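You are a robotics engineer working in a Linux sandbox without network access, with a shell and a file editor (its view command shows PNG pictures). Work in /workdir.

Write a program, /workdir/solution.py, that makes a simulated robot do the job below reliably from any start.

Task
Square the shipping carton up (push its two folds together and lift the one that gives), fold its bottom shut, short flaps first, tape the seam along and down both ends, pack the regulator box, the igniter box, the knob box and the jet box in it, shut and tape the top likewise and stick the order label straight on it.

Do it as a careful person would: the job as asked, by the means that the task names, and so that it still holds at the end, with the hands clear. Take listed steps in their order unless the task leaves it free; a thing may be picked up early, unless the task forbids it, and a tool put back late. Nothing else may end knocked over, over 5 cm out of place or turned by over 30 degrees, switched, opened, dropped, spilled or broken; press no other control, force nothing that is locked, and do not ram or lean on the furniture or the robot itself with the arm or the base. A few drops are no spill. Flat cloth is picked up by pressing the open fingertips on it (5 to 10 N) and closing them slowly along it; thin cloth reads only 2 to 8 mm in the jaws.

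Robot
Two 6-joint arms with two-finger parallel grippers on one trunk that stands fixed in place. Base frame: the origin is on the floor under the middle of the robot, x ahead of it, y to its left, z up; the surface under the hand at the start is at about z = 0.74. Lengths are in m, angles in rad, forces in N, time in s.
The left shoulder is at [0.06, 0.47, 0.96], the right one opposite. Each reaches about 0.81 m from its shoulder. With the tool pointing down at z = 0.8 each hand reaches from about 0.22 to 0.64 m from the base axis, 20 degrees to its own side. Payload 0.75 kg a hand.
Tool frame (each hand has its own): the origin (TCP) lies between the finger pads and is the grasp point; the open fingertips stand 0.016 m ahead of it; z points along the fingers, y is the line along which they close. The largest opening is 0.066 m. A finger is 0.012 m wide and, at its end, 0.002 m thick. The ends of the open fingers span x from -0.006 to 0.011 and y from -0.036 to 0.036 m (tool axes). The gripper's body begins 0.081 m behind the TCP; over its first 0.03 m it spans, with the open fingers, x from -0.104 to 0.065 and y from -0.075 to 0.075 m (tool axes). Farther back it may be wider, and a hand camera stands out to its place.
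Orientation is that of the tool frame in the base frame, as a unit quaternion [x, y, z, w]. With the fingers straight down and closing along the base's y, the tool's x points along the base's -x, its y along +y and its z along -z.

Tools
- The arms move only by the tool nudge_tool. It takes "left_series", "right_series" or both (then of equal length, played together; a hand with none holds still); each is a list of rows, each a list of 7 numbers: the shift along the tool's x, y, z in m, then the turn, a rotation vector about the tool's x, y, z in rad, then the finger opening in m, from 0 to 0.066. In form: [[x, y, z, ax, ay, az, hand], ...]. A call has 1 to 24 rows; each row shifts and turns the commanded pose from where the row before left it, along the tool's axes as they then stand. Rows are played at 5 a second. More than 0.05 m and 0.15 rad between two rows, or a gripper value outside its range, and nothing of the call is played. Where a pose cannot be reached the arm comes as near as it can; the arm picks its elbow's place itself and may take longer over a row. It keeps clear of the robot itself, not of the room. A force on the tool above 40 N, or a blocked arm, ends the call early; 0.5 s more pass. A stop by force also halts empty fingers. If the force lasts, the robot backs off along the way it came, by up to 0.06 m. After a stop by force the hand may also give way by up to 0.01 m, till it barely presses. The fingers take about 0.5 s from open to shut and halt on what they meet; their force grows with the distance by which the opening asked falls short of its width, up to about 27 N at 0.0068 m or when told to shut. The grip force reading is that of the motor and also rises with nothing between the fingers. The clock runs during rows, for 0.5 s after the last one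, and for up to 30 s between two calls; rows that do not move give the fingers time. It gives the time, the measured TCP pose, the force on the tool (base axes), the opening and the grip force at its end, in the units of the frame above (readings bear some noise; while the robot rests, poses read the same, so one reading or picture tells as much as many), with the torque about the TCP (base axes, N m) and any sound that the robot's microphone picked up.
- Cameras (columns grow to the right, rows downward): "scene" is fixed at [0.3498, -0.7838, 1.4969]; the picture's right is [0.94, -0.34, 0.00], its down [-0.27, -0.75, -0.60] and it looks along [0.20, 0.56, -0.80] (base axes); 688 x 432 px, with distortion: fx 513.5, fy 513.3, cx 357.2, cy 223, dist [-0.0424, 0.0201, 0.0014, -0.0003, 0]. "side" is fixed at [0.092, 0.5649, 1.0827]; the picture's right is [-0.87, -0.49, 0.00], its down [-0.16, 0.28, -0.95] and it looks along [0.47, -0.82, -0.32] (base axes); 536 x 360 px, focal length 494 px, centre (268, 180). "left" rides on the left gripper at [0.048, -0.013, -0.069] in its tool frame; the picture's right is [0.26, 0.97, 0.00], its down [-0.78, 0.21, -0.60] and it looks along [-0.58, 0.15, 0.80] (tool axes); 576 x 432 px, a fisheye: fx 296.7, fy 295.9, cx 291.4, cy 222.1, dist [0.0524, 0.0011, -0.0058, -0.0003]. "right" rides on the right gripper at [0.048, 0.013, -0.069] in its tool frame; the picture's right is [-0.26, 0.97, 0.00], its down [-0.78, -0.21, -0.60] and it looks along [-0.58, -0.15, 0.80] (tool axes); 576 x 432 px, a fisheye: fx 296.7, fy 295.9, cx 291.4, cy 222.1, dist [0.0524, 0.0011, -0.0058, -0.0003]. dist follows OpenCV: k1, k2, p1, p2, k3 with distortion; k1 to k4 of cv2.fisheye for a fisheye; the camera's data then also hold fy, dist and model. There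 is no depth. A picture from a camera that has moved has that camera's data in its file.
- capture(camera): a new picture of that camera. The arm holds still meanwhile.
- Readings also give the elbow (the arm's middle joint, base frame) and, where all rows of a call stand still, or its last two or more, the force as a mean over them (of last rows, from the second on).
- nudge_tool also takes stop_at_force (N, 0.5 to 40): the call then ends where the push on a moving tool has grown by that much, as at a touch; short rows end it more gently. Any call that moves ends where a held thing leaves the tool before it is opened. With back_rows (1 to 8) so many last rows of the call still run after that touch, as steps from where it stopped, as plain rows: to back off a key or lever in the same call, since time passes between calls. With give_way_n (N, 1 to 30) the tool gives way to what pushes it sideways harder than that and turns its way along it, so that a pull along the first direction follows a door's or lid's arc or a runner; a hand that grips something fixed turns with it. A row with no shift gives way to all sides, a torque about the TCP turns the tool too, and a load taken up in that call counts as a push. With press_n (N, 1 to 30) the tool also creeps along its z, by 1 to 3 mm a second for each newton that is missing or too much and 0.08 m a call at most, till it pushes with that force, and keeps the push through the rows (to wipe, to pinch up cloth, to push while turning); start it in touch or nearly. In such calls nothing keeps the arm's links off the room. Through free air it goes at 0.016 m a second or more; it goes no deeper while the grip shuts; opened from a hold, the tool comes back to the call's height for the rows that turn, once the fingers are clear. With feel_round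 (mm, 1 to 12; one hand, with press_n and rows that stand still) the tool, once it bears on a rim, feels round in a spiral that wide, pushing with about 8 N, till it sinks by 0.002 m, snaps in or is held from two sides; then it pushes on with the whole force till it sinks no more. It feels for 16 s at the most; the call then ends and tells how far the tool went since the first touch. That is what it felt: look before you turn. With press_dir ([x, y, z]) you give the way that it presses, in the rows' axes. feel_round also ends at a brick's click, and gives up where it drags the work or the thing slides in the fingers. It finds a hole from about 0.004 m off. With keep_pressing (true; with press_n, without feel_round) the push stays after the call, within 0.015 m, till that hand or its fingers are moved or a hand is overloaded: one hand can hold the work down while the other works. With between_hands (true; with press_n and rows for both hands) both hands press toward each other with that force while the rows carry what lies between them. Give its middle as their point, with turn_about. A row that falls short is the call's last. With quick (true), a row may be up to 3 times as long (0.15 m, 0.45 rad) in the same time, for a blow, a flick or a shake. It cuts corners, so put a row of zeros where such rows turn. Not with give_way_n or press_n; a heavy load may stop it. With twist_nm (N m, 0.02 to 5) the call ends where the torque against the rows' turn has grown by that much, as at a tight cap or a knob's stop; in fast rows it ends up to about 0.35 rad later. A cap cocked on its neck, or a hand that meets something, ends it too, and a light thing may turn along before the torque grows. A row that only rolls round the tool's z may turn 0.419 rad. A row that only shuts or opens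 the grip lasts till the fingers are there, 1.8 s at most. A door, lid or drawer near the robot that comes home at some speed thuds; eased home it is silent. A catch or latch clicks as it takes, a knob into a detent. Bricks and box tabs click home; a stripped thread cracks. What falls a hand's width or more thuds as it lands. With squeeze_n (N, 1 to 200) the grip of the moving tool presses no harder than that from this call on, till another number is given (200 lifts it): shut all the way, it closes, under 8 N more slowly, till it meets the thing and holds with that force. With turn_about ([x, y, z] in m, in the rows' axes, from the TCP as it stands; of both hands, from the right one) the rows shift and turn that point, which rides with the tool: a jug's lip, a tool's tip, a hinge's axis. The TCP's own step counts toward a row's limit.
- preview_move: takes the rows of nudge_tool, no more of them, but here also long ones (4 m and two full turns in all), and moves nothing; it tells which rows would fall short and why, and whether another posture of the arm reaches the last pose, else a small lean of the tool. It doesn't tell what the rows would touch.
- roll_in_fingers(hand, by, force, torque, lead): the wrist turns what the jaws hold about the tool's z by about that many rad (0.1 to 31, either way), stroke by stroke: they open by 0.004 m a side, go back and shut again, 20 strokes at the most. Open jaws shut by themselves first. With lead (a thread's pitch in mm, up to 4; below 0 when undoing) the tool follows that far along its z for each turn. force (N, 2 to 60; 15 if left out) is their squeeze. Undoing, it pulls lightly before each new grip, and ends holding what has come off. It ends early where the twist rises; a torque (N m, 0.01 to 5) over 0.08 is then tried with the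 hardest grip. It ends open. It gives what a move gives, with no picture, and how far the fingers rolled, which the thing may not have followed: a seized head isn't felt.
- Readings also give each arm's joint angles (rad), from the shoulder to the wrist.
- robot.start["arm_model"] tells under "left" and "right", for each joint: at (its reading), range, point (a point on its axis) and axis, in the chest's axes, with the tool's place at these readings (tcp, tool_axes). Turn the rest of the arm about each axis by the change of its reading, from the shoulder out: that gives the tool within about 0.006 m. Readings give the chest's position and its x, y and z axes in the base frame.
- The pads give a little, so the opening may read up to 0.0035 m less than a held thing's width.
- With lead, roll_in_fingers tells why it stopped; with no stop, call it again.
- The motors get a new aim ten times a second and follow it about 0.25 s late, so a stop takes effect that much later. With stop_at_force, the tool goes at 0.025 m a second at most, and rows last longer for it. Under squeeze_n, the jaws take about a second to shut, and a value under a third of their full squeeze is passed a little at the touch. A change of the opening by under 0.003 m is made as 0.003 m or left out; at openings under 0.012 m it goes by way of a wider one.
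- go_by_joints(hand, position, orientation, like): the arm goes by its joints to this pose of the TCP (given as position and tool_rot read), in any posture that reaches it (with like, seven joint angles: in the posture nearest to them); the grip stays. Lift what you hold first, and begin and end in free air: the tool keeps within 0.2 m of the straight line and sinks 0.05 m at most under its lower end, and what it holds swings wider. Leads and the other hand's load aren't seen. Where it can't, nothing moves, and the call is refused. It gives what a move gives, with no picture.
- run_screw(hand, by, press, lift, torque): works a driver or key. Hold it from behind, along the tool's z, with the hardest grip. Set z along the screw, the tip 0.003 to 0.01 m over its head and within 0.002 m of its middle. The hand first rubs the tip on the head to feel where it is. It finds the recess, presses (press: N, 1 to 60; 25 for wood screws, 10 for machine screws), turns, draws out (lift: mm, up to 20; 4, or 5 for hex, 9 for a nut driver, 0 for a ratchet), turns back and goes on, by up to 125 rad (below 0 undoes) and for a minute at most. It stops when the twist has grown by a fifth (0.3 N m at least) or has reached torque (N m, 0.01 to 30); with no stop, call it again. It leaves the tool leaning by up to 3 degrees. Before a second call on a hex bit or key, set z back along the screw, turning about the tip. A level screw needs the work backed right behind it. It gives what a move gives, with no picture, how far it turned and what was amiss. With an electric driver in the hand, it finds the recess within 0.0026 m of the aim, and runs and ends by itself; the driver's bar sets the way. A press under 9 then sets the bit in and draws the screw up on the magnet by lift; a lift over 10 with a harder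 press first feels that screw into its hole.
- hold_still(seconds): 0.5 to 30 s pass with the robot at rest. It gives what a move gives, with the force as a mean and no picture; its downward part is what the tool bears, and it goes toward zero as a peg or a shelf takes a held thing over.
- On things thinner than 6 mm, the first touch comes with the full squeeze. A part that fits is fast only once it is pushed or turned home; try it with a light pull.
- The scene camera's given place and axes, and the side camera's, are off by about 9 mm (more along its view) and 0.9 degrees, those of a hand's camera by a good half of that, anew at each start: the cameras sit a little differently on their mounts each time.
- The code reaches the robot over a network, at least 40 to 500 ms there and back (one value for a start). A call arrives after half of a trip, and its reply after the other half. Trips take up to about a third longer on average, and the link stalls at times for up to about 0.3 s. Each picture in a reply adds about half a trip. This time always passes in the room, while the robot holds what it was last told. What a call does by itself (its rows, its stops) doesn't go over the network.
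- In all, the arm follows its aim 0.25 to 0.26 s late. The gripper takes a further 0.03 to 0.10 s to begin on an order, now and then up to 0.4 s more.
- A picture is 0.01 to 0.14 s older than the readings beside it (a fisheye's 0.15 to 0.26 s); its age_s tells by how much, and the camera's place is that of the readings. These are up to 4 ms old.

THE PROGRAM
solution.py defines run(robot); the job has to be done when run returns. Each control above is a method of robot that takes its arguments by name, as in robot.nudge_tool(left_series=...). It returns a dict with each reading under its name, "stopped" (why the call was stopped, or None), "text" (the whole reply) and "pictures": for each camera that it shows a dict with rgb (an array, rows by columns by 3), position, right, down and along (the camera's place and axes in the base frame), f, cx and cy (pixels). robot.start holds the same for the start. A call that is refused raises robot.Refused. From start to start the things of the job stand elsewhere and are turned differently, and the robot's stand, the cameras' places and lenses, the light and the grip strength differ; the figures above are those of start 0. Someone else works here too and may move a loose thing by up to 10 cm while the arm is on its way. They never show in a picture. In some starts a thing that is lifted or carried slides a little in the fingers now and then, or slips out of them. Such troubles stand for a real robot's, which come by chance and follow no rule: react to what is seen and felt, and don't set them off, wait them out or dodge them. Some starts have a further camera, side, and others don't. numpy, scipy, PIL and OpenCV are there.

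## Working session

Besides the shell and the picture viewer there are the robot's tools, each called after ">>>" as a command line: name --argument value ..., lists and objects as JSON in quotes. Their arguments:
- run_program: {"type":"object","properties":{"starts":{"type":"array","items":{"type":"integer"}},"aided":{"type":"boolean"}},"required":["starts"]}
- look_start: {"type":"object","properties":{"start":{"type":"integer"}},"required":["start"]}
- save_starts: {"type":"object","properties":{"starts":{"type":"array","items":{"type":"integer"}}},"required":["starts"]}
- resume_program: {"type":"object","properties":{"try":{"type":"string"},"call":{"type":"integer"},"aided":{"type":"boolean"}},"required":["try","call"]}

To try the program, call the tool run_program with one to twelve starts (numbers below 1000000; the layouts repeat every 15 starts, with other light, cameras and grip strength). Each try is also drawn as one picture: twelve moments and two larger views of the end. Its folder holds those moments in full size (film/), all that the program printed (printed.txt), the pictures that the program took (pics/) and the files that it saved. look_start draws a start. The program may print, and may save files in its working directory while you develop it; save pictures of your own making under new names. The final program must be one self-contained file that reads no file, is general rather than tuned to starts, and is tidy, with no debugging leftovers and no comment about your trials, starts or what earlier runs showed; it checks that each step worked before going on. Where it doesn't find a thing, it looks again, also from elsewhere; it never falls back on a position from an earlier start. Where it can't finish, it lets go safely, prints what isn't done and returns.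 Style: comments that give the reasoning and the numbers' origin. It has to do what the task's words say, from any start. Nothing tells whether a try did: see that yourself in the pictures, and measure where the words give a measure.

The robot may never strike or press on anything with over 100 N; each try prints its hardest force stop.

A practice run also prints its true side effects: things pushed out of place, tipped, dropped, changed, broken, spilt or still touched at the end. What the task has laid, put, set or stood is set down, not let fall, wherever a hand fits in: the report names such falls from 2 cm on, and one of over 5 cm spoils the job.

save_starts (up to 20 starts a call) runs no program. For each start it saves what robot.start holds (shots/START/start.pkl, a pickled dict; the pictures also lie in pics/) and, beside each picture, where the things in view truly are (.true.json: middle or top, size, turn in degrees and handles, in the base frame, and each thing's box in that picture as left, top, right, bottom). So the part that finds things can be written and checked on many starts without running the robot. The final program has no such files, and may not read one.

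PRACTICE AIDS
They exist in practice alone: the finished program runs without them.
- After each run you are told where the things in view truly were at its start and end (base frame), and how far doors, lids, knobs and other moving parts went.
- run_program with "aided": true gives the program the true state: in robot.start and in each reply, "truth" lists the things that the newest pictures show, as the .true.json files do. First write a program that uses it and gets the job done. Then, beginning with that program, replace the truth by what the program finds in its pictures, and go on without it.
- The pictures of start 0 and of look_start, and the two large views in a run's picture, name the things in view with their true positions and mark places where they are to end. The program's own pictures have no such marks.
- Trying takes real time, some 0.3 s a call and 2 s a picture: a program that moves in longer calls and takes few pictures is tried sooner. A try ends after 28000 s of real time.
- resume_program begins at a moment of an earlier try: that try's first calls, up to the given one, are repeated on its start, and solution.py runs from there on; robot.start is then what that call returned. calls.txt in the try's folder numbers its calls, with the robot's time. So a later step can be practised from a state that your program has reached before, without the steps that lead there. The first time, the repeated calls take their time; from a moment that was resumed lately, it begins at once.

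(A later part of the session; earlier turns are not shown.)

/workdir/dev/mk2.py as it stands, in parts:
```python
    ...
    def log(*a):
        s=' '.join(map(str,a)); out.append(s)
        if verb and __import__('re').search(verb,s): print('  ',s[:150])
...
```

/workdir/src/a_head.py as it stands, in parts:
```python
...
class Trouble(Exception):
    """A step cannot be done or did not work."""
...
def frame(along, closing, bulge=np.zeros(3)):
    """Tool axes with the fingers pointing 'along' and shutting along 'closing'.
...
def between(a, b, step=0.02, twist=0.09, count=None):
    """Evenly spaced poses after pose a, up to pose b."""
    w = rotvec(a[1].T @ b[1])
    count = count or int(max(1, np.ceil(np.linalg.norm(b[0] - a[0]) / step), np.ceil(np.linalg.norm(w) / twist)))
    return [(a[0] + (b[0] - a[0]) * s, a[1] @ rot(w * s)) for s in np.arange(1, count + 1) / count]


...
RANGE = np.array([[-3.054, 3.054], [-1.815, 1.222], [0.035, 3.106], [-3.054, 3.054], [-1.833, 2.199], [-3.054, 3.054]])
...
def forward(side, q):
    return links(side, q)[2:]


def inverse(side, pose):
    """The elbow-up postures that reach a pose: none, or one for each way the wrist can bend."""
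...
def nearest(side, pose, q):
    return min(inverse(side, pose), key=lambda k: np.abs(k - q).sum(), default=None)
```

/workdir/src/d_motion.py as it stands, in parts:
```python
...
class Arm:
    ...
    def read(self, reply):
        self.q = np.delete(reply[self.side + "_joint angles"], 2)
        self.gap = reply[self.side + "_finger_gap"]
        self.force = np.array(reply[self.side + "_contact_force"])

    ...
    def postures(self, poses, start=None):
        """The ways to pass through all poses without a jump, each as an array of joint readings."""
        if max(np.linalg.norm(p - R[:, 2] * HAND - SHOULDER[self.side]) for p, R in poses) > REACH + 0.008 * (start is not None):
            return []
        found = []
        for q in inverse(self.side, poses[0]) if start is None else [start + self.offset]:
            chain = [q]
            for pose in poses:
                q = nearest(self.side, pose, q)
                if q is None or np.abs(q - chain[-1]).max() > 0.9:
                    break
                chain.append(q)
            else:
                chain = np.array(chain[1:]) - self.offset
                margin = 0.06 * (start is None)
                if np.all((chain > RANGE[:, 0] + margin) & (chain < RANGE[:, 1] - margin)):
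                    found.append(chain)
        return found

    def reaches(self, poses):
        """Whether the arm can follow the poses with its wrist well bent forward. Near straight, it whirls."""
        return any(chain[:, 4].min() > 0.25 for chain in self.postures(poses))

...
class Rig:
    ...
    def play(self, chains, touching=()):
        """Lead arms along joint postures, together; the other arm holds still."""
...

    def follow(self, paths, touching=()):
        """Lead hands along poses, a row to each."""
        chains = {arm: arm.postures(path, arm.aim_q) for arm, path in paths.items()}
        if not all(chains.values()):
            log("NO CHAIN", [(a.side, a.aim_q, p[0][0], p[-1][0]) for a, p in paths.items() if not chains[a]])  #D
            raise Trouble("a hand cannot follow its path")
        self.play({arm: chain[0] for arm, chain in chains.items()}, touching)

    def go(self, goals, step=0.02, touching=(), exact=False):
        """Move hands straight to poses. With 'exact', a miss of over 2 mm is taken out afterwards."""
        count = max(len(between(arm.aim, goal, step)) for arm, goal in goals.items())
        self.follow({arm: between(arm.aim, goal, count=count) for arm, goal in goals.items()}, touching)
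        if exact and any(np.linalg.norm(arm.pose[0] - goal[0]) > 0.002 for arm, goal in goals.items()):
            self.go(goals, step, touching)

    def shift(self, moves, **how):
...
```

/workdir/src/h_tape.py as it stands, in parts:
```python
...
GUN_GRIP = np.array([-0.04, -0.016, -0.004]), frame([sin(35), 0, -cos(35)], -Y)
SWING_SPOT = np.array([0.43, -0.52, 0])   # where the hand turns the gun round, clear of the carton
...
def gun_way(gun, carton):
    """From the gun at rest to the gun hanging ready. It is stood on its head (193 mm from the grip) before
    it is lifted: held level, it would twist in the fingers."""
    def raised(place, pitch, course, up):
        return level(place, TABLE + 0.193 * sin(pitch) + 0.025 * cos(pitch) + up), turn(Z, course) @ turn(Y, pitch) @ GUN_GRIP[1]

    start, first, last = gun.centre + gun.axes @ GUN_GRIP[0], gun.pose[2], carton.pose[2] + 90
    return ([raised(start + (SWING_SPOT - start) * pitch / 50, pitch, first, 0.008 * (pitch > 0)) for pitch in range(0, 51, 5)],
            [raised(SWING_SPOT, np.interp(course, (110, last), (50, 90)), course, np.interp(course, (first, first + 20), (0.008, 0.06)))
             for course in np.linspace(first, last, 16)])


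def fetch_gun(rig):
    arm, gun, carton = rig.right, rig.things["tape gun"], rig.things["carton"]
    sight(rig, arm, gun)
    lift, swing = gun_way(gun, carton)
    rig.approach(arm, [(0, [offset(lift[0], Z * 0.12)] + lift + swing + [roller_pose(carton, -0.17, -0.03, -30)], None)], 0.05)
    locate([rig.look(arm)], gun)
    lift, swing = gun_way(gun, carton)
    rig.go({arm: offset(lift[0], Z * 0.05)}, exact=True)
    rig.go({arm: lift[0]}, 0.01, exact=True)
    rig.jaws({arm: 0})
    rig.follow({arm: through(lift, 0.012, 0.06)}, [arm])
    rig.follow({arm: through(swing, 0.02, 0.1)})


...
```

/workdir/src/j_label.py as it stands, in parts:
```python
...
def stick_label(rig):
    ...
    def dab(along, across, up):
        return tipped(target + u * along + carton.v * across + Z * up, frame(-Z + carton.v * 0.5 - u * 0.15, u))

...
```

```bash
cd /workdir && python3 - <<'E'
s=open('src/d_motion.py').read()
old=s[s.index("        found = []\n        for q in inverse(self.side, poses[0])"):s.index("    def reaches(self")]
new='''        found = []
        for q in inverse(self.side, poses[0]) if start is None else [start + self.offset]:
            chain = []
            for pose in poses:
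                q = advance(self.side, q, pose)
                if q is None:
                    break
                chain.append(q - self.offset)
            else:
                margin = 0.06 * (start is None)
                if np.all((chain > RANGE[:, 0] + margin) & (chain < RANGE[:, 1] - margin)):
                    found.append(np.array(chain))
        return found

'''
s=s.replace(old,new)
old=s[s.index("    def follow(self"):s.index("    def go(self")]
new='''    def follow(self, paths, touching=()):
        """Lead hands along equally many poses, a row to each; more where a joint would have to turn fast."""
        for _ in range(4):
            chains = {arm: arm.postures(path, arm.aim_q) for arm, path in paths.items()}
            if not all(chains.values()):
                log("NO CHAIN", [(a.side, a.aim_q, p[0][0], p[-1][0]) for a, p in paths.items() if not chains[a]])  #D
                raise Trouble("a hand cannot follow its path")
            fast = np.max([np.abs(np.diff([arm.aim_q, *chains[arm][0]], axis=0)).max(1) for arm in paths], axis=0) > 0.25
            if not fast.any():
                break
            paths = {arm: [p for a, b, more in zip([arm.aim] + path, path, fast) for p in between(a, b, count=1 + more)]
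                     for arm, path in paths.items()}
        self.play({arm: chain[0] for arm, chain in chains.items()}, touching)

'''
s=s.replace(old,new)
open('src/d_motion.py','w').write(s)
s=open('src/a_head.py').read()
s=s.rstrip()+'''


def advance(side, q, pose, splits=4):
    """The posture in which the hand arrives at a pose by the straight way from posture q; None if it would have to jump."""
    end = nearest(side, pose, q)
    if end is None or np.abs(end - q).max() < 0.5:
        return end
    if splits:
        q = advance(side, q, between(forward(side, q), pose, count=2)[0], splits - 1)
        return None if q is None else advance(side, q, pose, splits - 1)
    return None

'''
open('src/a_head.py','w').write(s)
s=open('src/h_tape.py').read()
old=s[s.index("    start, first, last = gun.centre"):s.index("def fetch_gun")]
new='''    start, last = gun.centre + gun.axes @ GUN_GRIP[0], carton.pose[2] + 90
    return ([raised(start + (SWING_SPOT - start) * s, 50 * s, gun.pose[2] + (30 - gun.pose[2]) * s, 0.008 * (s > 0))
             for s in np.linspace(0, 1, 11)],
            [raised(SWING_SPOT, np.interp(course, (110, last), (50, 90)), course, np.interp(course, (30, 50), (0.008, 0.06)))
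             for course in np.linspace(30, last, 16)])


'''
s=s.replace(old,new)
open('src/h_tape.py','w').write(s)
s=open('src/j_label.py').read()
s=s.replace("frame(-Z + carton.v * 0.5 - u * 0.15, u))","frame(-Z + carton.v * 0.5 - u * 0.15, u - carton.v * 0.6))")
open('src/j_label.py','w').write(s)
E
dev/cfg None 99; time NOBOX=1 python3 dev/mk2.py 'range(15)' 99 'label |NO CH'
```

```text
   label (-60, -1)
layout 0 clock 819 cpu 6 tight: []
   label (0, 1)
layout 1 clock 814 cpu 3 tight: []
   label (-60, -1)
layout 2 clock 812 cpu 4 tight: []
   label (-45, -1)
layout 3 clock 815 cpu 3 tight: []
Not done from 'fold_long_flaps' on: the right hand cannot reach
layout 4 clock 529 cpu 3 tight: []
   label (-60, -1)
layout 5 clock 812 cpu 4 tight: []
   label (-45, -1)
layout 6 clock 821 cpu 3 tight: []
   label (0, -1)
layout 7 clock 831 cpu 3 tight: []
Not done from 'fold_long_flaps' on: the right hand cannot reach
layout 8 clock 519 cpu 2 tight: []
   label (-45, -1)
layout 9 clock 815 cpu 3 tight: []
   label (0, 1)
layout 10 clock 833 cpu 3 tight: []
   label (-60, -1)
layout 11 clock 814 cpu 4 tight: []
   label (-45, -1)
layout 12 clock 821 cpu 3 tight: []
   label (-60, -1)
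layout 13 clock 830 cpu 5 tight: []
   label (-45, -1)
layout 14 clock 814 cpu 5 tight: []
real	0m55.500s
user	0m54.868s
sys	0m0.734s
```

```bash
cd /workdir && dev/cfg None 5 && cat dev/lg
```

```text
#!/usr/bin/env python3
import sys,glob,re,os
d=os.environ.get('RUN') and glob.glob('/workdir/runs/'+os.environ['RUN']+'*')[0] or sorted(glob.glob('/workdir/runs/*'))[-1]
calls=[(int(l.split()[0]),float(l.split()[1]),l.split()[3]) for l in open(d+'/calls.txt') if re.match(r'\d+ [\d.]+ s',l)]
for l in open(d+'/log.txt'):
    m=re.match(r'SAVED (\S+) clock ([\d.]+)',l)
    if m: l=f"SAVED {m[1]} {os.path.basename(d)} call {min((c for c in calls if c[2]!='capture'),key=lambda c:abs(c[1]-float(m[2])))[0]}"
    l=re.sub(r' +',' ',l.rstrip()).replace('[ ','[').replace(' ]',']').replace('. ',' ').replace('.]',']').replace('-0 ','0 ').replace('-0]','0]')
    if re.search(sys.argv[1] if len(sys.argv)>1 else '.',l): print(l[:int(sys.argv[2]) if len(sys.argv)>2 else 200])
```

>>> run_program --starts '[3,8,12,13]' --aided true

```text
start 3: the program ran to its end; ended at 345 s after 174 calls; force stops 0; side effects: spares right is still touched; spares left is still touched; spares left bottom is still touched; spares right bottom is still touched; spares back bottom is still touched; picture: runs/063_start3/film.png
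truly, at the start (base frame, m): shipping carton middle [0.454, -0.134, 0.742], turned -90.0 degrees; regulator box middle [0.306, 0.097, 0.759], turned -164.0 degrees; shipping carton inside top [0.409, -0.134, 0.828], turned -90.0 degrees; igniter box middle [0.399, 0.242, 0.755], turned -28.0 degrees; knob box middle [0.455, 0.037, 0.759], turned 141.0 degrees; jet box middle [0.523, 0.246, 0.753], turned -146.0 degrees; order label middle [0.574, 0.142, 0.815], turned -90.0 degrees; shipping carton front bottom flap middle [0.36, -0.134, 0.742], turned to 0.0 degrees (shut 90.0, open 0.0); shipping carton left bottom flap middle [0.364, -0.098, 0.749], turned to 0.0 degrees (shut 90.0, open 0.0); shipping carton back bottom flap middle [0.36, -0.303, 0.752], turned to 0.0 degrees (shut 90.0, open 0.0); shipping carton left wall middle [0.454, -0.098, 0.749], turned to 2.0 degrees (shut 90.0, open 0.0); shipping carton back wall middle [0.454, -0.303, 0.752], turned to 178.0 degrees (shut 90.0, open 0.0); shipping carton right bottom flap middle [0.364, -0.339, 0.745], turned to -0.0 degrees (shut 90.0, open 0.0); shipping carton right wall middle [0.454, -0.339, 0.745], turned to 2.0 degrees (shut 90.0, open 0.0); shipping carton front top flap middle [0.548, -0.134, 0.742], turned to 0.0 degrees (shut 90.0, open 0.0); shipping carton left top flap middle [0.544, -0.098, 0.749], turned to 0.0 degrees (shut 90.0, open 0.0)
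truly, at the end (base frame, m): shipping carton middle [0.339, -0.09, 0.876], turned -41.0 degrees; regulator box middle [0.308, 0.165, 0.759], turned -180.0 degrees; shipping carton inside top [0.396, -0.025, 0.921], turned -41.0 degrees; igniter box middle [0.397, 0.243, 0.755], turned -89.0 degrees; knob box middle [0.46, 0.167, 0.759], turned 121.0 degrees; jet box middle [0.523, 0.246, 0.753], turned -146.0 degrees; order label middle [0.574, 0.142, 0.815], turned -90.0 degrees; shipping carton right bottom flap middle [0.471, -0.089, 0.888], turned to 143.9 degrees (shut 90.0, open 0.0); shipping carton left bottom flap middle [0.324, 0.037, 0.887], turned to 145.9 degrees (shut 90.0, open 0.0); shipping carton right wall middle [0.49, -0.107, 0.876], turned to 88.4 degrees (shut 90.0, open 0.0); shipping carton left wall middle [0.306, 0.054, 0.876], turned to 88.4 degrees (shut 90.0, open 0.0); shipping carton right top flap middle [0.489, -0.106, 0.787], turned to 1.0 degrees (shut 90.0, open 0.0); shipping carton left top flap middle [0.305, 0.054, 0.787], turned to -1.1 degrees (shut 90.0, open 0.0); shipping carton front bottom flap middle [0.339, -0.091, 0.97], turned to -1.0 degrees (shut 90.0, open 0.0); shipping carton back wall middle [0.457, 0.037, 0.876], turned to 91.5 degrees (shut 90.0, open 0.0); shipping carton back bottom flap middle [0.456, 0.037, 0.97], turned to 1.0 degrees (shut 90.0, open 0.0)
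truly, parts that move: shipping carton front bottom flap turns from 90 (shut) to 0 (open) degrees: 0 at the start, -2.4 to 0.4 on the way, -1 at the end; shipping carton left bottom flap turns from 90 (shut) to 0 (open) degrees: 0 at the start, 0 to 145.9 on the way, 145.9 at the end; shipping carton back bottom flap turns from 90 (shut) to 0 (open) degrees: 0 at the start, -3.4 to 1.1 on the way, 1 at the end; shipping carton left wall turns from 90 (shut) to 0 (open) degrees: 2 at the start, 2 to 135 on the way, 88.4 at the end; shipping carton back wall turns from 90 (shut) to 0 (open) degrees: 178 at the start, 45 to 178 on the way, 91.5 at the end; shipping carton right bottom flap turns from 90 (shut) to 0 (open) degrees: -0 at the start, -0 to 143.9 on the way, 143.9 at the end; shipping carton right wall turns from 90 (shut) to 0 (open) degrees: 2 at the start, 2 to 135 on the way, 88.4 at the end; shipping carton front top flap turns from 90 (shut) to 0 (open) degrees: 0 at the start, 0 to 1.3 on the way, 1.1 at the end
Not done from 'shut_bottom' on: stopped in row 4 (left hand): the held thing left the tool; the commanded pose is now the measured one

start 8: the program ran to its end; ended at 383 s after 198 calls; force stops 0; side effects: spares right is still touched; spares left is still touched; spares left bottom is still touched; spares right bottom is still touched; picture: runs/063_start8/film.png
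truly, at the start (base frame, m): shipping carton middle [0.439, -0.166, 0.742], turned -84.0 degrees; regulator box middle [0.401, 0.112, 0.759], turned -75.0 degrees; shipping carton inside top [0.395, -0.171, 0.828], turned -84.0 degrees; igniter box middle [0.501, 0.209, 0.755], turned 177.0 degrees; knob box middle [0.501, 0.091, 0.759], turned -97.0 degrees; jet box middle [0.434, 0.291, 0.753], turned -87.0 degrees; order label middle [0.668, 0.168, 0.815], turned -108.0 degrees; shipping carton left wall middle [0.436, -0.132, 0.749], turned to 2.0 degrees (shut 90.0, open 0.0); shipping carton left bottom flap middle [0.346, -0.14, 0.749], turned to 0.0 degrees (shut 90.0, open 0.0); shipping carton front bottom flap middle [0.346, -0.176, 0.742], turned to 0.0 degrees (shut 90.0, open 0.0); shipping carton left top flap middle [0.525, -0.123, 0.749], turned to 0.0 degrees (shut 90.0, open 0.0); shipping carton back wall middle [0.456, -0.336, 0.752], turned to 178.0 degrees (shut 90.0, open 0.0); shipping carton front top flap middle [0.532, -0.157, 0.742], turned to 0.0 degrees (shut 90.0, open 0.0); shipping carton back bottom flap middle [0.363, -0.345, 0.752], turned to 0.0 degrees (shut 90.0, open 0.0); shipping carton right wall middle [0.459, -0.371, 0.745], turned to 2.0 degrees (shut 90.0, open 0.0); shipping carton right bottom flap middle [0.37, -0.379, 0.745], turned to -0.0 degrees (shut 90.0, open 0.0)
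truly, at the end (base frame, m): shipping carton middle [0.363, -0.078, 0.876], turned -42.0 degrees; regulator box middle [0.371, 0.184, 0.759], turned -90.0 degrees; shipping carton inside top [0.421, -0.014, 0.921], turned -42.0 degrees; igniter box middle [0.496, 0.213, 0.755], turned -30.0 degrees; knob box middle [0.552, 0.14, 0.759], turned -30.0 degrees; jet box middle [0.434, 0.291, 0.753], turned -87.0 degrees; order label middle [0.668, 0.168, 0.815], turned -108.0 degrees; shipping carton right bottom flap middle [0.493, -0.078, 0.89], turned to 139.7 degrees (shut 90.0, open 0.0); shipping carton left bottom flap middle [0.355, 0.045, 0.893], turned to 134.4 degrees (shut 90.0, open 0.0); shipping carton right wall middle [0.513, -0.097, 0.877], turned to 88.3 degrees (shut 90.0, open 0.0); shipping carton left wall middle [0.333, 0.067, 0.876], turned to 88.3 degrees (shut 90.0, open 0.0); shipping carton right top flap middle [0.513, -0.097, 0.787], turned to 0.8 degrees (shut 90.0, open 0.0); shipping carton left top flap middle [0.332, 0.067, 0.787], turned to -0.8 degrees (shut 90.0, open 0.0); shipping carton front bottom flap middle [0.362, -0.079, 0.97], turned to -1.4 degrees (shut 90.0, open 0.0); shipping carton back wall middle [0.483, 0.047, 0.877], turned to 91.7 degrees (shut 90.0, open 0.0); shipping carton back bottom flap middle [0.484, 0.048, 0.97], turned to -1.6 degrees (shut 90.0, open 0.0)
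truly, parts that move: shipping carton left wall turns from 90 (shut) to 0 (open) degrees: 2 at the start, 2 to 135 on the way, 88.3 at the end; shipping carton left bottom flap turns from 90 (shut) to 0 (open) degrees: 0 at the start, 0 to 134.4 on the way, 134.4 at the end; shipping carton front bottom flap turns from 90 (shut) to 0 (open) degrees: 0 at the start, -2.6 to 1.5 on the way, -1.4 at the end; shipping carton left top flap turns from 90 (shut) to 0 (open) degrees: 0 at the start, -0.8 to 0 on the way, -0.8 at the end; shipping carton back wall turns from 90 (shut) to 0 (open) degrees: 178 at the start, 45 to 178 on the way, 91.7 at the end; shipping carton front top flap turns from 90 (shut) to 0 (open) degrees: 0 at the start, 0 to 1.4 on the way, 1 at the end; shipping carton back bottom flap turns from 90 (shut) to 0 (open) degrees: 0 at the start, -3.7 to 0.8 on the way, -1.6 at the end; shipping carton right wall turns from 90 (shut) to 0 (open) degrees: 2 at the start, 2 to 135 on the way, 88.3 at the end
Not done from 'shut_bottom' on: stopped in row 3 (left hand): the held thing left the tool; the commanded pose is now the measured one

start 12: the program ran to its end; ended at 457 s after 199 calls; force stops 0; side effects: none; picture: runs/063_start12/film.png
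truly, at the start (base frame, m): shipping carton middle [0.383, -0.103, 0.742], turned -81.0 degrees; regulator box middle [0.384, 0.077, 0.759], turned -101.0 degrees; shipping carton inside top [0.339, -0.11, 0.828], turned -81.0 degrees; igniter box middle [0.414, 0.276, 0.755], turned -82.0 degrees; knob box middle [0.55, 0.029, 0.759], turned 5.0 degrees; jet box middle [0.409, 0.191, 0.753], turned -116.0 degrees; order label middle [0.572, 0.134, 0.815], turned -88.0 degrees; shipping carton left wall middle [0.377, -0.068, 0.749], turned to 2.0 degrees (shut 90.0, open 0.0); shipping carton left bottom flap middle [0.289, -0.082, 0.749], turned to 0.0 degrees (shut 90.0, open 0.0); shipping carton front bottom flap middle [0.29, -0.118, 0.742], turned to 0.0 degrees (shut 90.0, open 0.0); shipping carton left top flap middle [0.466, -0.054, 0.749], turned to 0.0 degrees (shut 90.0, open 0.0); shipping carton front top flap middle [0.476, -0.088, 0.742], turned to 0.0 degrees (shut 90.0, open 0.0); shipping carton back wall middle [0.41, -0.27, 0.752], turned to 178.0 degrees (shut 90.0, open 0.0); shipping carton back bottom flap middle [0.318, -0.285, 0.752], turned to 0.0 degrees (shut 90.0, open 0.0); shipping carton back top flap middle [0.503, -0.255, 0.752], turned to 0.0 degrees (shut 90.0, open 0.0); label feeder middle [0.598, 0.135, 0.777], turned -88.0 degrees
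truly, at the end (base frame, m): shipping carton middle [0.394, -0.097, 0.742], turned -83.0 degrees; regulator box middle [0.31, 0.227, 0.759], turned -180.0 degrees; shipping carton inside top [0.349, -0.103, 0.828], turned -83.0 degrees; igniter box middle [0.426, 0.276, 0.755], turned -150.0 degrees; knob box middle [0.548, 0.257, 0.759], turned 31.0 degrees; jet box middle [0.398, 0.197, 0.753], turned 120.0 degrees; order label middle [0.572, 0.134, 0.815], turned -88.0 degrees; shipping carton back bottom flap middle [0.316, -0.239, 0.853], turned to 0.0 degrees (shut 90.0, open 0.0); shipping carton right bottom flap middle [0.327, -0.294, 0.796], turned to 0.0 degrees (shut 90.0, open 0.0); shipping carton back wall middle [0.409, -0.228, 0.853], turned to 140.8 degrees (shut 90.0, open 0.0); shipping carton right wall middle [0.416, -0.283, 0.796], turned to 39.2 degrees (shut 90.0, open 0.0); shipping carton front bottom flap middle [0.301, -0.108, 0.742], turned to 0.3 degrees (shut 90.0, open 0.0); shipping carton back top flap middle [0.503, -0.217, 0.853], turned to 0.0 degrees (shut 90.0, open 0.0); shipping carton left bottom flap middle [0.298, -0.053, 0.799], turned to -0.0 degrees (shut 90.0, open 0.0); shipping carton right top flap middle [0.505, -0.272, 0.796], turned to 0.1 degrees (shut 90.0, open 0.0); shipping carton left wall middle [0.387, -0.042, 0.799], turned to 39.2 degrees (shut 90.0, open 0.0)
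truly, parts that move: shipping carton left wall turns from 90 (shut) to 0 (open) degrees: 2 at the start, 2 to 135 on the way, 39.2 at the end; shipping carton left bottom flap turns from 90 (shut) to 0 (open) degrees: 0 at the start, 0 to 0 on the way, -0 at the end; shipping carton front bottom flap turns from 90 (shut) to 0 (open) degrees: 0 at the start, 0 to 0.3 on the way, 0.3 at the end; shipping carton left top flap turns from 90 (shut) to 0 (open) degrees: 0 at the start, 0 to 0 on the way, 0 at the end; shipping carton front top flap turns from 90 (shut) to 0 (open) degrees: 0 at the start, 0 to 1.2 on the way, 1.1 at the end; shipping carton back wall turns from 90 (shut) to 0 (open) degrees: 178 at the start, 45 to 178 on the way, 140.8 at the end; shipping carton back bottom flap turns from 90 (shut) to 0 (open) degrees: 0 at the start, 0 to 0 on the way, 0 at the end; shipping carton back top flap turns from 90 (shut) to 0 (open) degrees: 0 at the start, 0 to 0 on the way, 0 at the end
Not done from 'stand_up' on: a pose was out of reach

start 13: the program ran to its end; ended at 165 s after 68 calls; force stops 0; side effects: none; picture: runs/063_start13/film.png
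truly, at the start (base frame, m): shipping carton middle [0.497, -0.247, 0.742], turned -107.0 degrees; regulator box middle [0.402, -0.04, 0.759], turned -92.0 degrees; shipping carton inside top [0.454, -0.234, 0.828], turned -107.0 degrees; igniter box middle [0.379, 0.078, 0.755], turned 89.0 degrees; knob box middle [0.462, 0.196, 0.759], turned 114.0 degrees; jet box middle [0.562, 0.179, 0.753], turned 103.0 degrees; order label middle [0.575, 0.039, 0.815], turned -98.0 degrees; shipping carton back bottom flap middle [0.359, -0.383, 0.752], turned to 0.0 degrees (shut 90.0, open 0.0); shipping carton front bottom flap middle [0.407, -0.22, 0.742], turned to 0.0 degrees (shut 90.0, open 0.0); shipping carton back wall middle [0.449, -0.41, 0.752], turned to 178.0 degrees (shut 90.0, open 0.0); shipping carton left bottom flap middle [0.421, -0.188, 0.749], turned to 0.0 degrees (shut 90.0, open 0.0); shipping carton right bottom flap middle [0.353, -0.418, 0.745], turned to -0.0 degrees (shut 90.0, open 0.0); shipping carton left wall middle [0.507, -0.213, 0.749], turned to 2.0 degrees (shut 90.0, open 0.0); shipping carton right wall middle [0.439, -0.444, 0.745], turned to 2.0 degrees (shut 90.0, open 0.0); label feeder middle [0.6, 0.036, 0.777], turned -98.0 degrees; rack post middle [0.489, 0.343, 0.806], turned -90.0 degrees
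truly, at the end (base frame, m): shipping carton middle [0.497, -0.247, 0.742], turned -107.0 degrees; regulator box middle [0.353, 0.162, 0.759], turned -91.0 degrees; shipping carton inside top [0.454, -0.234, 0.828], turned -107.0 degrees; igniter box middle [0.379, 0.078, 0.755], turned 89.0 degrees; knob box middle [0.462, 0.196, 0.759], turned 114.0 degrees; jet box middle [0.562, 0.179, 0.753], turned 103.0 degrees; order label middle [0.575, 0.039, 0.815], turned -98.0 degrees; parts board middle [0.399, 0.369, 0.753], turned -90.0 degrees; brass thumb nut middle [0.304, 0.393, 0.761], turned -90.0 degrees; brass thumb nut middle [0.36, 0.393, 0.761], turned -90.0 degrees; rack post middle [0.489, 0.343, 0.806], turned -90.0 degrees; brass thumb nut middle [0.416, 0.393, 0.761], turned -90.0 degrees; label feeder middle [0.6, 0.036, 0.777], turned -98.0 degrees; rack post middle [0.489, 0.393, 0.806], turned -90.0 degrees; shipping carton left bottom flap middle [0.421, -0.188, 0.749], turned to 0.0 degrees (shut 90.0, open 0.0); shipping carton front bottom flap middle [0.407, -0.22, 0.742], turned to 0.0 degrees (shut 90.0, open 0.0)
truly, parts that move: shipping carton back bottom flap turns from 90 (shut) to 0 (open) degrees: 0 at the start, 0 to 0 on the way, 0 at the end; shipping carton front bottom flap turns from 90 (shut) to 0 (open) degrees: 0 at the start, 0 to 0 on the way, 0 at the end; shipping carton back wall turns from 90 (shut) to 0 (open) degrees: 178 at the start, 178 to 178 on the way, 178 at the end; shipping carton left bottom flap turns from 90 (shut) to 0 (open) degrees: 0 at the start, 0 to 0 on the way, 0 at the end; shipping carton right bottom flap turns from 90 (shut) to 0 (open) degrees: -0 at the start, -0 to -0 on the way, -0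 at the end; shipping carton left wall turns from 90 (shut) to 0 (open) degrees: 2 at the start, 2 to 2 on the way, 2 at the end; shipping carton right wall turns from 90 (shut) to 0 (open) degrees: 2 at the start, 2 to 2 on the way, 2 at the end; shipping carton back top flap turns from 90 (shut) to 0 (open) degrees: 0 at the start, 0 to 0 on the way, 0 at the end
Not done from 'make_room' on: the igniter box is not where it was
```

```bash
cd /workdir; RUN=063_start3 dev/lg 'STEP|SAVED|>>|locate|park|slack|squar|TROUB|heard|jaws|stopped' 170 | tail -62; RUN=063_start3 dev/lg . 170 | tail -14
```

```text
STEP 0 survey
SAVED 0 063_start3 call 47
STEP 1 make_room
park regulator box left [0.297 0.096 -74.07] -> [0.301 0.165 270]
 locate regulator box [0.78 40] [0.297 0.095 -74.478] moved [-0.503 -1.5 -0.408]
jaws [('l', 54.4)]
 >> regulator box [0.454, -0.134, 0.742] -90.0 0 lw=2 ([0.308, 0.165, 0.759], -180.0, 0)
jaws [('l', 65.9)]
 locate regulator box [0.77 41] [0.299 0.164 270.047] moved [-2.026 -1.344 0.047]
park igniter box left [0.392 0.241 62.327] -> [0.391 0.24 0]
 locate igniter box [0.78 40] [0.393 0.243 62.114] moved [1.389 1.839 -0.212]
jaws [('l', 44.2)]
 >> igniter box [0.454, -0.134, 0.742] -90.0 0 ([0.397, 0.243, 0.755], -89.0, 1)
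jaws [('l', 60.2)]
 locate igniter box [0.83 49] [0.393 0.242 0.733] moved [1.676 1.673 0.733]
park knob box left [0.446 0.036 -38.606] -> [0.451 0.165 300]
 locate knob box [0.86 44] [0.446 0.035 -40.289] moved [-0.162 -1.238 -1.683]
jaws [('l', 50.2)]
 >> knob box [0.454, -0.134, 0.742] -90.0 0 lw=2 ([0.459, 0.167, 0.759], 121.0, 0)
jaws [('l', 65.0)]
 locate knob box [0.83 43] [0.451 0.165 300.225] moved [0.421 0.074 0.225]
SAVED 1 063_start3 call 94
STEP 2 square_up
 locate carton [0.96 178] [0.445 -0.133 -89.694] moved [-0.272 0.001 0.13]
squaring at [0.445 -0.133 -89.694] None
 locate carton [0.97 180] [0.426 -0.132 -88.808] moved [10.619 -1.736 -4.808]
squaring at [0.426 -0.132 -88.808] 12
slack -0.004644514215228173
 >> 24 [0.436, -0.124, 0.742] -89.0 0 lw=24 rw=24
 >> 118 [0.447, -0.168, 0.757] -89.0 8 lw=135 rw=135
 >> 41 [0.448, -0.128, 0.742] -92.0 0 lw=39 rw=39
SAVED 2 063_start3 call 122
STEP 3 stand_up
 locate carton [0.63 195] [0.436 -0.126 -90.715 39.44] moved [10.533 6.067 -1.907]
 >> truth [0.447, -0.128, 0.742] -92.0 0 lw=39 rw=39
jaws [('r', 15.0)]
 >> [0.316, -0.106, 0.876] -92.0 90 lw=61 rw=61
jaws [('r', 30.4)]
 locate carton [0.6 193] [0.405 -0.12 89.285 80 0 0 0 0] moved [0 0 0]
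 locate carton [0.78 272] [0.382 -0.148 88.04 60.474 -1.025 0.699 2.245 -1.228] moved [-23.137 -28.471 -1.246]
 >> truth [0.316, -0.106, 0.876] -92.0 90 lw=61 rw=61
SAVED 3 063_start3 call 142
STEP 4 carry
jaws [('r', 2.6)]
jaws [('r', 40.3)]
 locate carton [0.82 299] [0.389 -0.029 139.079 64.334 0.04 2.698 0.421 -1.139] moved [-1.396 5.524 -0.921]
 >> truth [0.319, -0.065, 0.876] -40.0 90 lw=64 rw=64
SAVED 4 063_start3 call 157
STEP 5 shut_bottom
 >> 50 [0.334, -0.09, 0.876] -41.0 90 lbf=48 lw=90 rbf=36 rw=90
 >> 120 [0.334, -0.089, 0.876] -41.0 90 lbf=110 lw=88 rbf=123 rw=88
 >> 45 [0.334, -0.09, 0.876] -41.0 90 lbf=58 lw=88 rbf=78 rw=88
 >> 0.064 [0.336, -0.087, 0.876] -41.0 90 lbf=109 lw=88 rbf=114 rw=88
 >> 0.045 [0.341, -0.091, 0.876] -41.0 90 lbf=116 lw=90 rbf=118 rw=90
 >> 0.03 [0.338, -0.089, 0.876] -41.0 90 lbf=129 lw=87 rbf=131 rw=87
345 l [0.29 0.037 0.916] miss [4 -4 10] [-1 -2 -1] F [0 -1 1] g 18.6 stopped in row 4 (left hand): the held thing left the tool; the commanded pose is now the
345 r [0.468 -0.113 0.913] miss [-5 9 8] [1 0 0] F [0 1 3] g 21.1 stopped in row 4 (left hand): the held thing left the tool; the commanded pose is now the
TROUBLE stopped in row 4 (left hand): the held thing left the tool; the commanded pose is now the measured one
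337 l [0.301 0.025 0.986] miss [-1 0 -2] [0 0 0] F [-3 6 -2] g 64.0
337 r [0.455 -0.108 0.986] miss [0 -1 -1] [0 0 0] F [2 2 4] g 64.0
341 l [0.305 0.025 0.916] miss [4 0 9] [0 -1 0] F [-1 -4 17] g 64.0
341 r [0.457 -0.103 0.913] miss [2 4 6] [1 -1 0] F [7 6 13] g 64.0
 >> 0.064 [0.336, -0.087, 0.876] -41.0 90 lbf=109 lw=88 rbf=114 rw=88
342 l [0.3 0.03 0.917] miss [4 -2 11] [-1 -1 0] F [6 -10 5] g 45.4
342 r [0.458 -0.105 0.914] miss [-5 9 8] [1 0 1] F [-8 -2 3] g 45.4
 >> 0.045 [0.341, -0.091, 0.876] -41.0 90 lbf=116 lw=90 rbf=118 rw=90
344 l [0.293 0.034 0.915] miss [4 -2 10] [-1 -1 0] F [7 -11 3] g 30.7
344 r [0.463 -0.109 0.915] miss [-5 9 9] [1 0 1] F [-6 1 7] g 30.7
 >> 0.03 [0.338, -0.089, 0.876] -41.0 90 lbf=129 lw=87 rbf=131 rw=87
345 l [0.29 0.037 0.916] miss [4 -4 10] [-1 -2 -1] F [0 -1 1] g 18.6 stopped in row 4 (left hand): the held thing left the tool; the commanded pose is now the
345 r [0.468 -0.113 0.913] miss [-5 9 8] [1 0 0] F [0 1 3] g 21.1 stopped in row 4 (left hand): the held thing left the tool; the commanded pose is now the
TROUBLE stopped in row 4 (left hand): the held thing left the tool; the commanded pose is now the measured one
```

```bash
cd /workdir && RUN=063_start12 dev/lg . 170 | tail -48; RUN=063_start13 dev/lg . 170 | tail -12
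```

```text
STEP 2 square_up
travel right [0.7 0.3 1.5 0.1 1.5 -0.1] [0 0 0] 0.167
388 r [0.365 -0.217 0.969] miss [-2 -4 0] [-1 0 0] F [-6 -4 -2] g 66.0
shot 29 right [0.65 0.29 1.51 0.08 1.49 -0.07]
 locate carton [0.82 156] [0.375 -0.102 -81.108] moved [-2.065 0.839 -0.2]
squaring at [0.375 -0.102 -81.108] 0
travel left [0.9 0.5 1.7 0.5 0.5 0.7] [0 0 0] 0.024
393 l [0.337 0.013 0.827] miss [0 1 -1] [0 0 0] F [-4 6 2] g 66.0
travel right [0.1 0.3 2.1 0.1 0.7 -0.1] [0 0 0] 0.021
396 r [0.4 -0.405 0.816] miss [-2 3 -1] [0 0 0] F [5 2 -2] g 0.0
398 l [0.339 0.012 0.782] miss [2 0 1] [0 0 0] F [1 -1 2] g 66.0
398 r [0.403 -0.408 0.772] miss [1 -1 0] [0 0 0] F [1 0 3] g 0.0
399 l [0.336 0.012 0.782] miss [0 0 1] [0 0 0] F [6 -6 -4] g 66.0
399 r [0.403 -0.407 0.771] miss [1 0 0] [0 0 0] F [4 0 -4] g 0.0
400 l [0.336 0.011 0.772] miss [0 -1 4] [0 0 0] F [-6 9 9] g 66.0
400 r [0.4 -0.407 0.758] miss [-3 1 0] [0 0 0] F [2 0 2] g 0.0
402 l [0.34 -0.003 0.771] miss [1 1 3] [0 0 0] F [-4 8 4] g 66.0
402 r [0.398 -0.393 0.758] miss [-2 0 0] [0 0 -1] F [0 -1 3] g 0.0
405 r [0.402 -0.39 0.758] miss [7 -23 0] [-1 -1 -1] F [-1 -27 2] g 0.0
slack -0.002318099341638444
410 r [0.399 -0.377 0.821] miss [3 -12 0] [-1 0 0] F [1 -10 -3] g 0.0
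 >> 24 [0.385, -0.095, 0.742] -81.0 0 lw=24
412 l [0.342 0.002 0.771] miss [4 0 5] [0 0 1] F [4 -1 0] g 55.3
414 l [0.341 0.009 0.768] miss [4 1 4] [0 0 1] F [3 0 0] g 44.5
415 l [0.34 0.016 0.764] miss [4 2 3] [0 0 0] F [3 1 -1] g 33.2
417 l [0.34 0.021 0.76] miss [4 1 3] [0 0 1] F [-1 5 8] g 21.9
418 l [0.339 0.024 0.757] miss [4 0 5] [0 0 1] F [1 2 8] g 12.2
420 l [0.34 0.028 0.756] miss [6 -1 9] [-1 0 1] F [1 2 10] g 5.4
431 r [0.375 -0.158 0.898] miss [15 -22 -4] [-3 -1 -1] F [-4 -27 2] g 0.0
 >> 118 [0.399, -0.138, 0.758] -80.0 7 lw=135
438 r [0.393 -0.355 0.864] miss [-1 -2 1] [0 0 0] F [1 0 4] g 0.0
 >> 41 [0.395, -0.097, 0.743] -83.0 1 lw=39
441 r [0.398 -0.393 0.943] miss [-2 0 -1] [0 0 0] F [0 1 -4] g 0.0
441 l [0.319 0.107 0.846] miss [-3 -2 -1] [0 0 0] F [4 -5 -4] g 0.0
SAVED 2 063_start12 call 191
STEP 3 stand_up
travel left [1 0.3 1.3 0.2 1.2 -0.2] [0 0 0] 0.018
445 l [0.319 0.022 1.03] miss [3 2 2] [0 0 0] F [-2 1 -4] g 66.0
shot 30 left [0.96 0.31 1.3 0.22 1.18 -0.22]
travel right [0.1 -0.2 2 0.6 1.4 -0.7] [0 0 0] 0.03
449 r [0.321 -0.345 1.024] miss [-1 -1 0] [0 0 0] F [6 3 0] g 66.0
shot 31 right [0.05 -0.21 2.04 0.6 1.4 -0.66]
 locate carton [0.73 232] [0.385 -0.095 -83.327 39.035] moved [10.278 7.568 -2.219]
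 >> truth [0.394, -0.097, 0.742] -83.0 0 lw=39 rw=39
travel right [0.1 -0.1 2.9 2.1 1.1 -0.9] [0 0 0] 0.024
455 r [0.259 -0.282 0.938] miss [-2 0 -1] [0 0 0] F [0 0 1] g 50.0
457 r [0.265 -0.281 0.871] miss [4 1 13] [0 0 0] F [-1 -2 4] g 50.0 SHORT
TROUBLE a pose was out of reach
136 l [0.342 0.165 0.772] miss [-1 1 0] [0 0 0] F [0 -2 1] g 54.6
 >> regulator box [0.497, -0.247, 0.742] -107.0 0 ([0.352, 0.161, 0.761], -91.0, 0)
jaws [('l', 65.6)]
141 l [0.32 0.165 0.873] miss [0 0 2] [0 0 0] F [0 0 -4] g 65.6
shot 16 left [0.95 0.21 1.97 -0.22 0.79 1.14]
 locate regulator box [0.98 55] [0.347 0.167 -0.634] moved [1.195 1.829 -0.634]
park igniter box right [0.372 0.083 -0.655] -> [0.376 0.075 0]
travel right [1.3 1 0.8 -0.6 1.3 1.5] [-0.3 -0.3 -0.3] 0.004
163 r [0.365 0.061 0.907] miss [65 -22 54] [6 -4 -9] F [14 -11 30] g 65.9
shot 17 right [1.24 0.87 0.83 -0.67 1.27 1.57]
 locate igniter box [1 23] [0.372 0.083 -0.655] moved [0 0 0]
TROUBLE the igniter box is not where it was
```

```bash
cd /workdir && tail -3 runs/063_start12/calls.txt | cut -c1-600; tail -5 runs/063_start13/calls.txt | cut -c1-400; ls runs/063_start13 runs/063_start13/film; grep -h "travel right" runs/063_start3/log.txt runs/063_start8/log.txt | tail -30
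```

```text
197 450.6 s capture
198 455.2 s nudge_tool
199 456.8 s nudge_tool
64 142.8 s capture
65 161.0 s nudge_tool
66 163.4 s nudge_tool
67 164.8 s hold_still
68 165.1 s capture
runs/063_start13:
calls.txt
film
film.png
log.txt
pics
printed.txt
shot_001.pkl
shot_002.pkl
shot_003.pkl
shot_004.pkl
shot_005.pkl
shot_006.pkl
shot_007.pkl
shot_008.pkl
shot_009.pkl
shot_010.pkl
shot_011.pkl
shot_012.pkl
shot_013.pkl
shot_014.pkl
shot_015.pkl
shot_016.pkl
shot_017.pkl
solution.py
state_0.pkl

runs/063_start13/film:
00_0s.png
01_11s.png
02_22s.png
03_36s.png
04_48s.png
05_60s.png
06_77s.png
07_88s.png
08_101s.png
09_122s.png
10_136s.png
11_165s.png
travel right [ 0.8  0.6  0.8  0.3  1.7 -0.1] [0. 0. 0.] 0.197
travel right [-0.1 -0.5  1.7  0.   1.3  0. ] [0. 0. 0.] 0.196
travel right [ 0.5  0.4  1.4  0.1  1.6 -0.1] [0. 0. 0.] 0.167
travel right [ 0.6  0.6  1.6  0.1  1.  -0.2] [0. 0. 0.] 0.012
travel right [ 0.5  0.3  1.4  0.1  1.5 -0.1] [0. 0. 0.] 0.012
travel right [ 0.   0.3  2.1  0.2  0.8 -0.1] [0. 0. 0.] 0.021
travel right [-0.1 -0.   1.9  0.7  1.5 -0.6] [0. 0. 0.] 0.028
travel right [ 0.1 -0.1  2.9  2.2  1.1 -0.9] [0. 0. 0.] 0.024
travel right [ 0.2 -0.2  1.7  0.6  1.5 -0.5] [ 0.  -0.1  0. ] 0.001
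travel right [ 1.   0.3  1.1  0.1  1.7 -0.5] [0. 0. 0.] 0.011
travel right [ 0.5 -0.1  1.7  0.5  1.4 -0.4] [0. 0. 0.] 0.018
travel right [ 0.5  0.6  0.8  0.7  1.5 -0.2] [0. 0. 0.] 0.01
travel right [ 0.7  0.6  0.8  0.2  1.6 -0.1] [0. 0. 0.] 0.029
travel right [ 0.7  0.1  1.4 -0.3  1.7 -1. ] [0. 0. 0.] 0.196
travel right [-0.1  0.3  1.1 -0.   1.9 -0. ] [0. 0. 0.] 0.217
travel right [-0.2  0.5  1.2  0.1  1.7 -1.8] [0. 0. 0.] 0.184
travel right [-0.8 -0.1  2.2  0.8  1.4 -0.3] [0. 0. 0.] 0.157
travel right [0.  0.2 1.6 0.6 1.3 1.5] [0. 0. 0.] 0.157
travel right [ 1.   0.2  1.6 -0.4  1.2  2.8] [0. 0. 0.] 0.185
travel right [ 0.8  0.6  0.8  0.2  1.7 -0.2] [0. 0. 0.] 0.201
travel right [-0.1 -0.5  1.7  0.   1.3  0. ] [0. 0. 0.] 0.21
travel right [ 0.5  0.3  1.4  0.1  1.6 -0.1] [0. 0. 0.] 0.167
travel right [-0.1  0.4  1.9  0.1  0.9 -0.3] [0. 0. 0.] 0.021
travel right [-0.2  0.1  1.8  0.7  1.6 -0.7] [0. 0. 0.] 0.031
travel right [-0.  -0.2  2.9  2.1  1.1 -0.9] [0. 0. 0.] 0.028
travel right [ 0.2 -0.2  1.7  0.6  1.6 -0.6] [ 0.  -0.1  0. ] 0.004
travel right [ 1.   0.2  1.3  0.   1.7 -0.7] [0. 0. 0.] 0.015
travel right [ 0.5 -0.   1.5  0.4  1.4 -0.4] [0. 0. 0.] 0.018
travel right [ 0.5  0.6  0.8  0.7  1.4 -0.3] [0. 0. 0.] 0.01
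travel right [ 0.7  0.6  0.8  0.1  1.5 -0.2] [0. 0. 0.] 0.027
```

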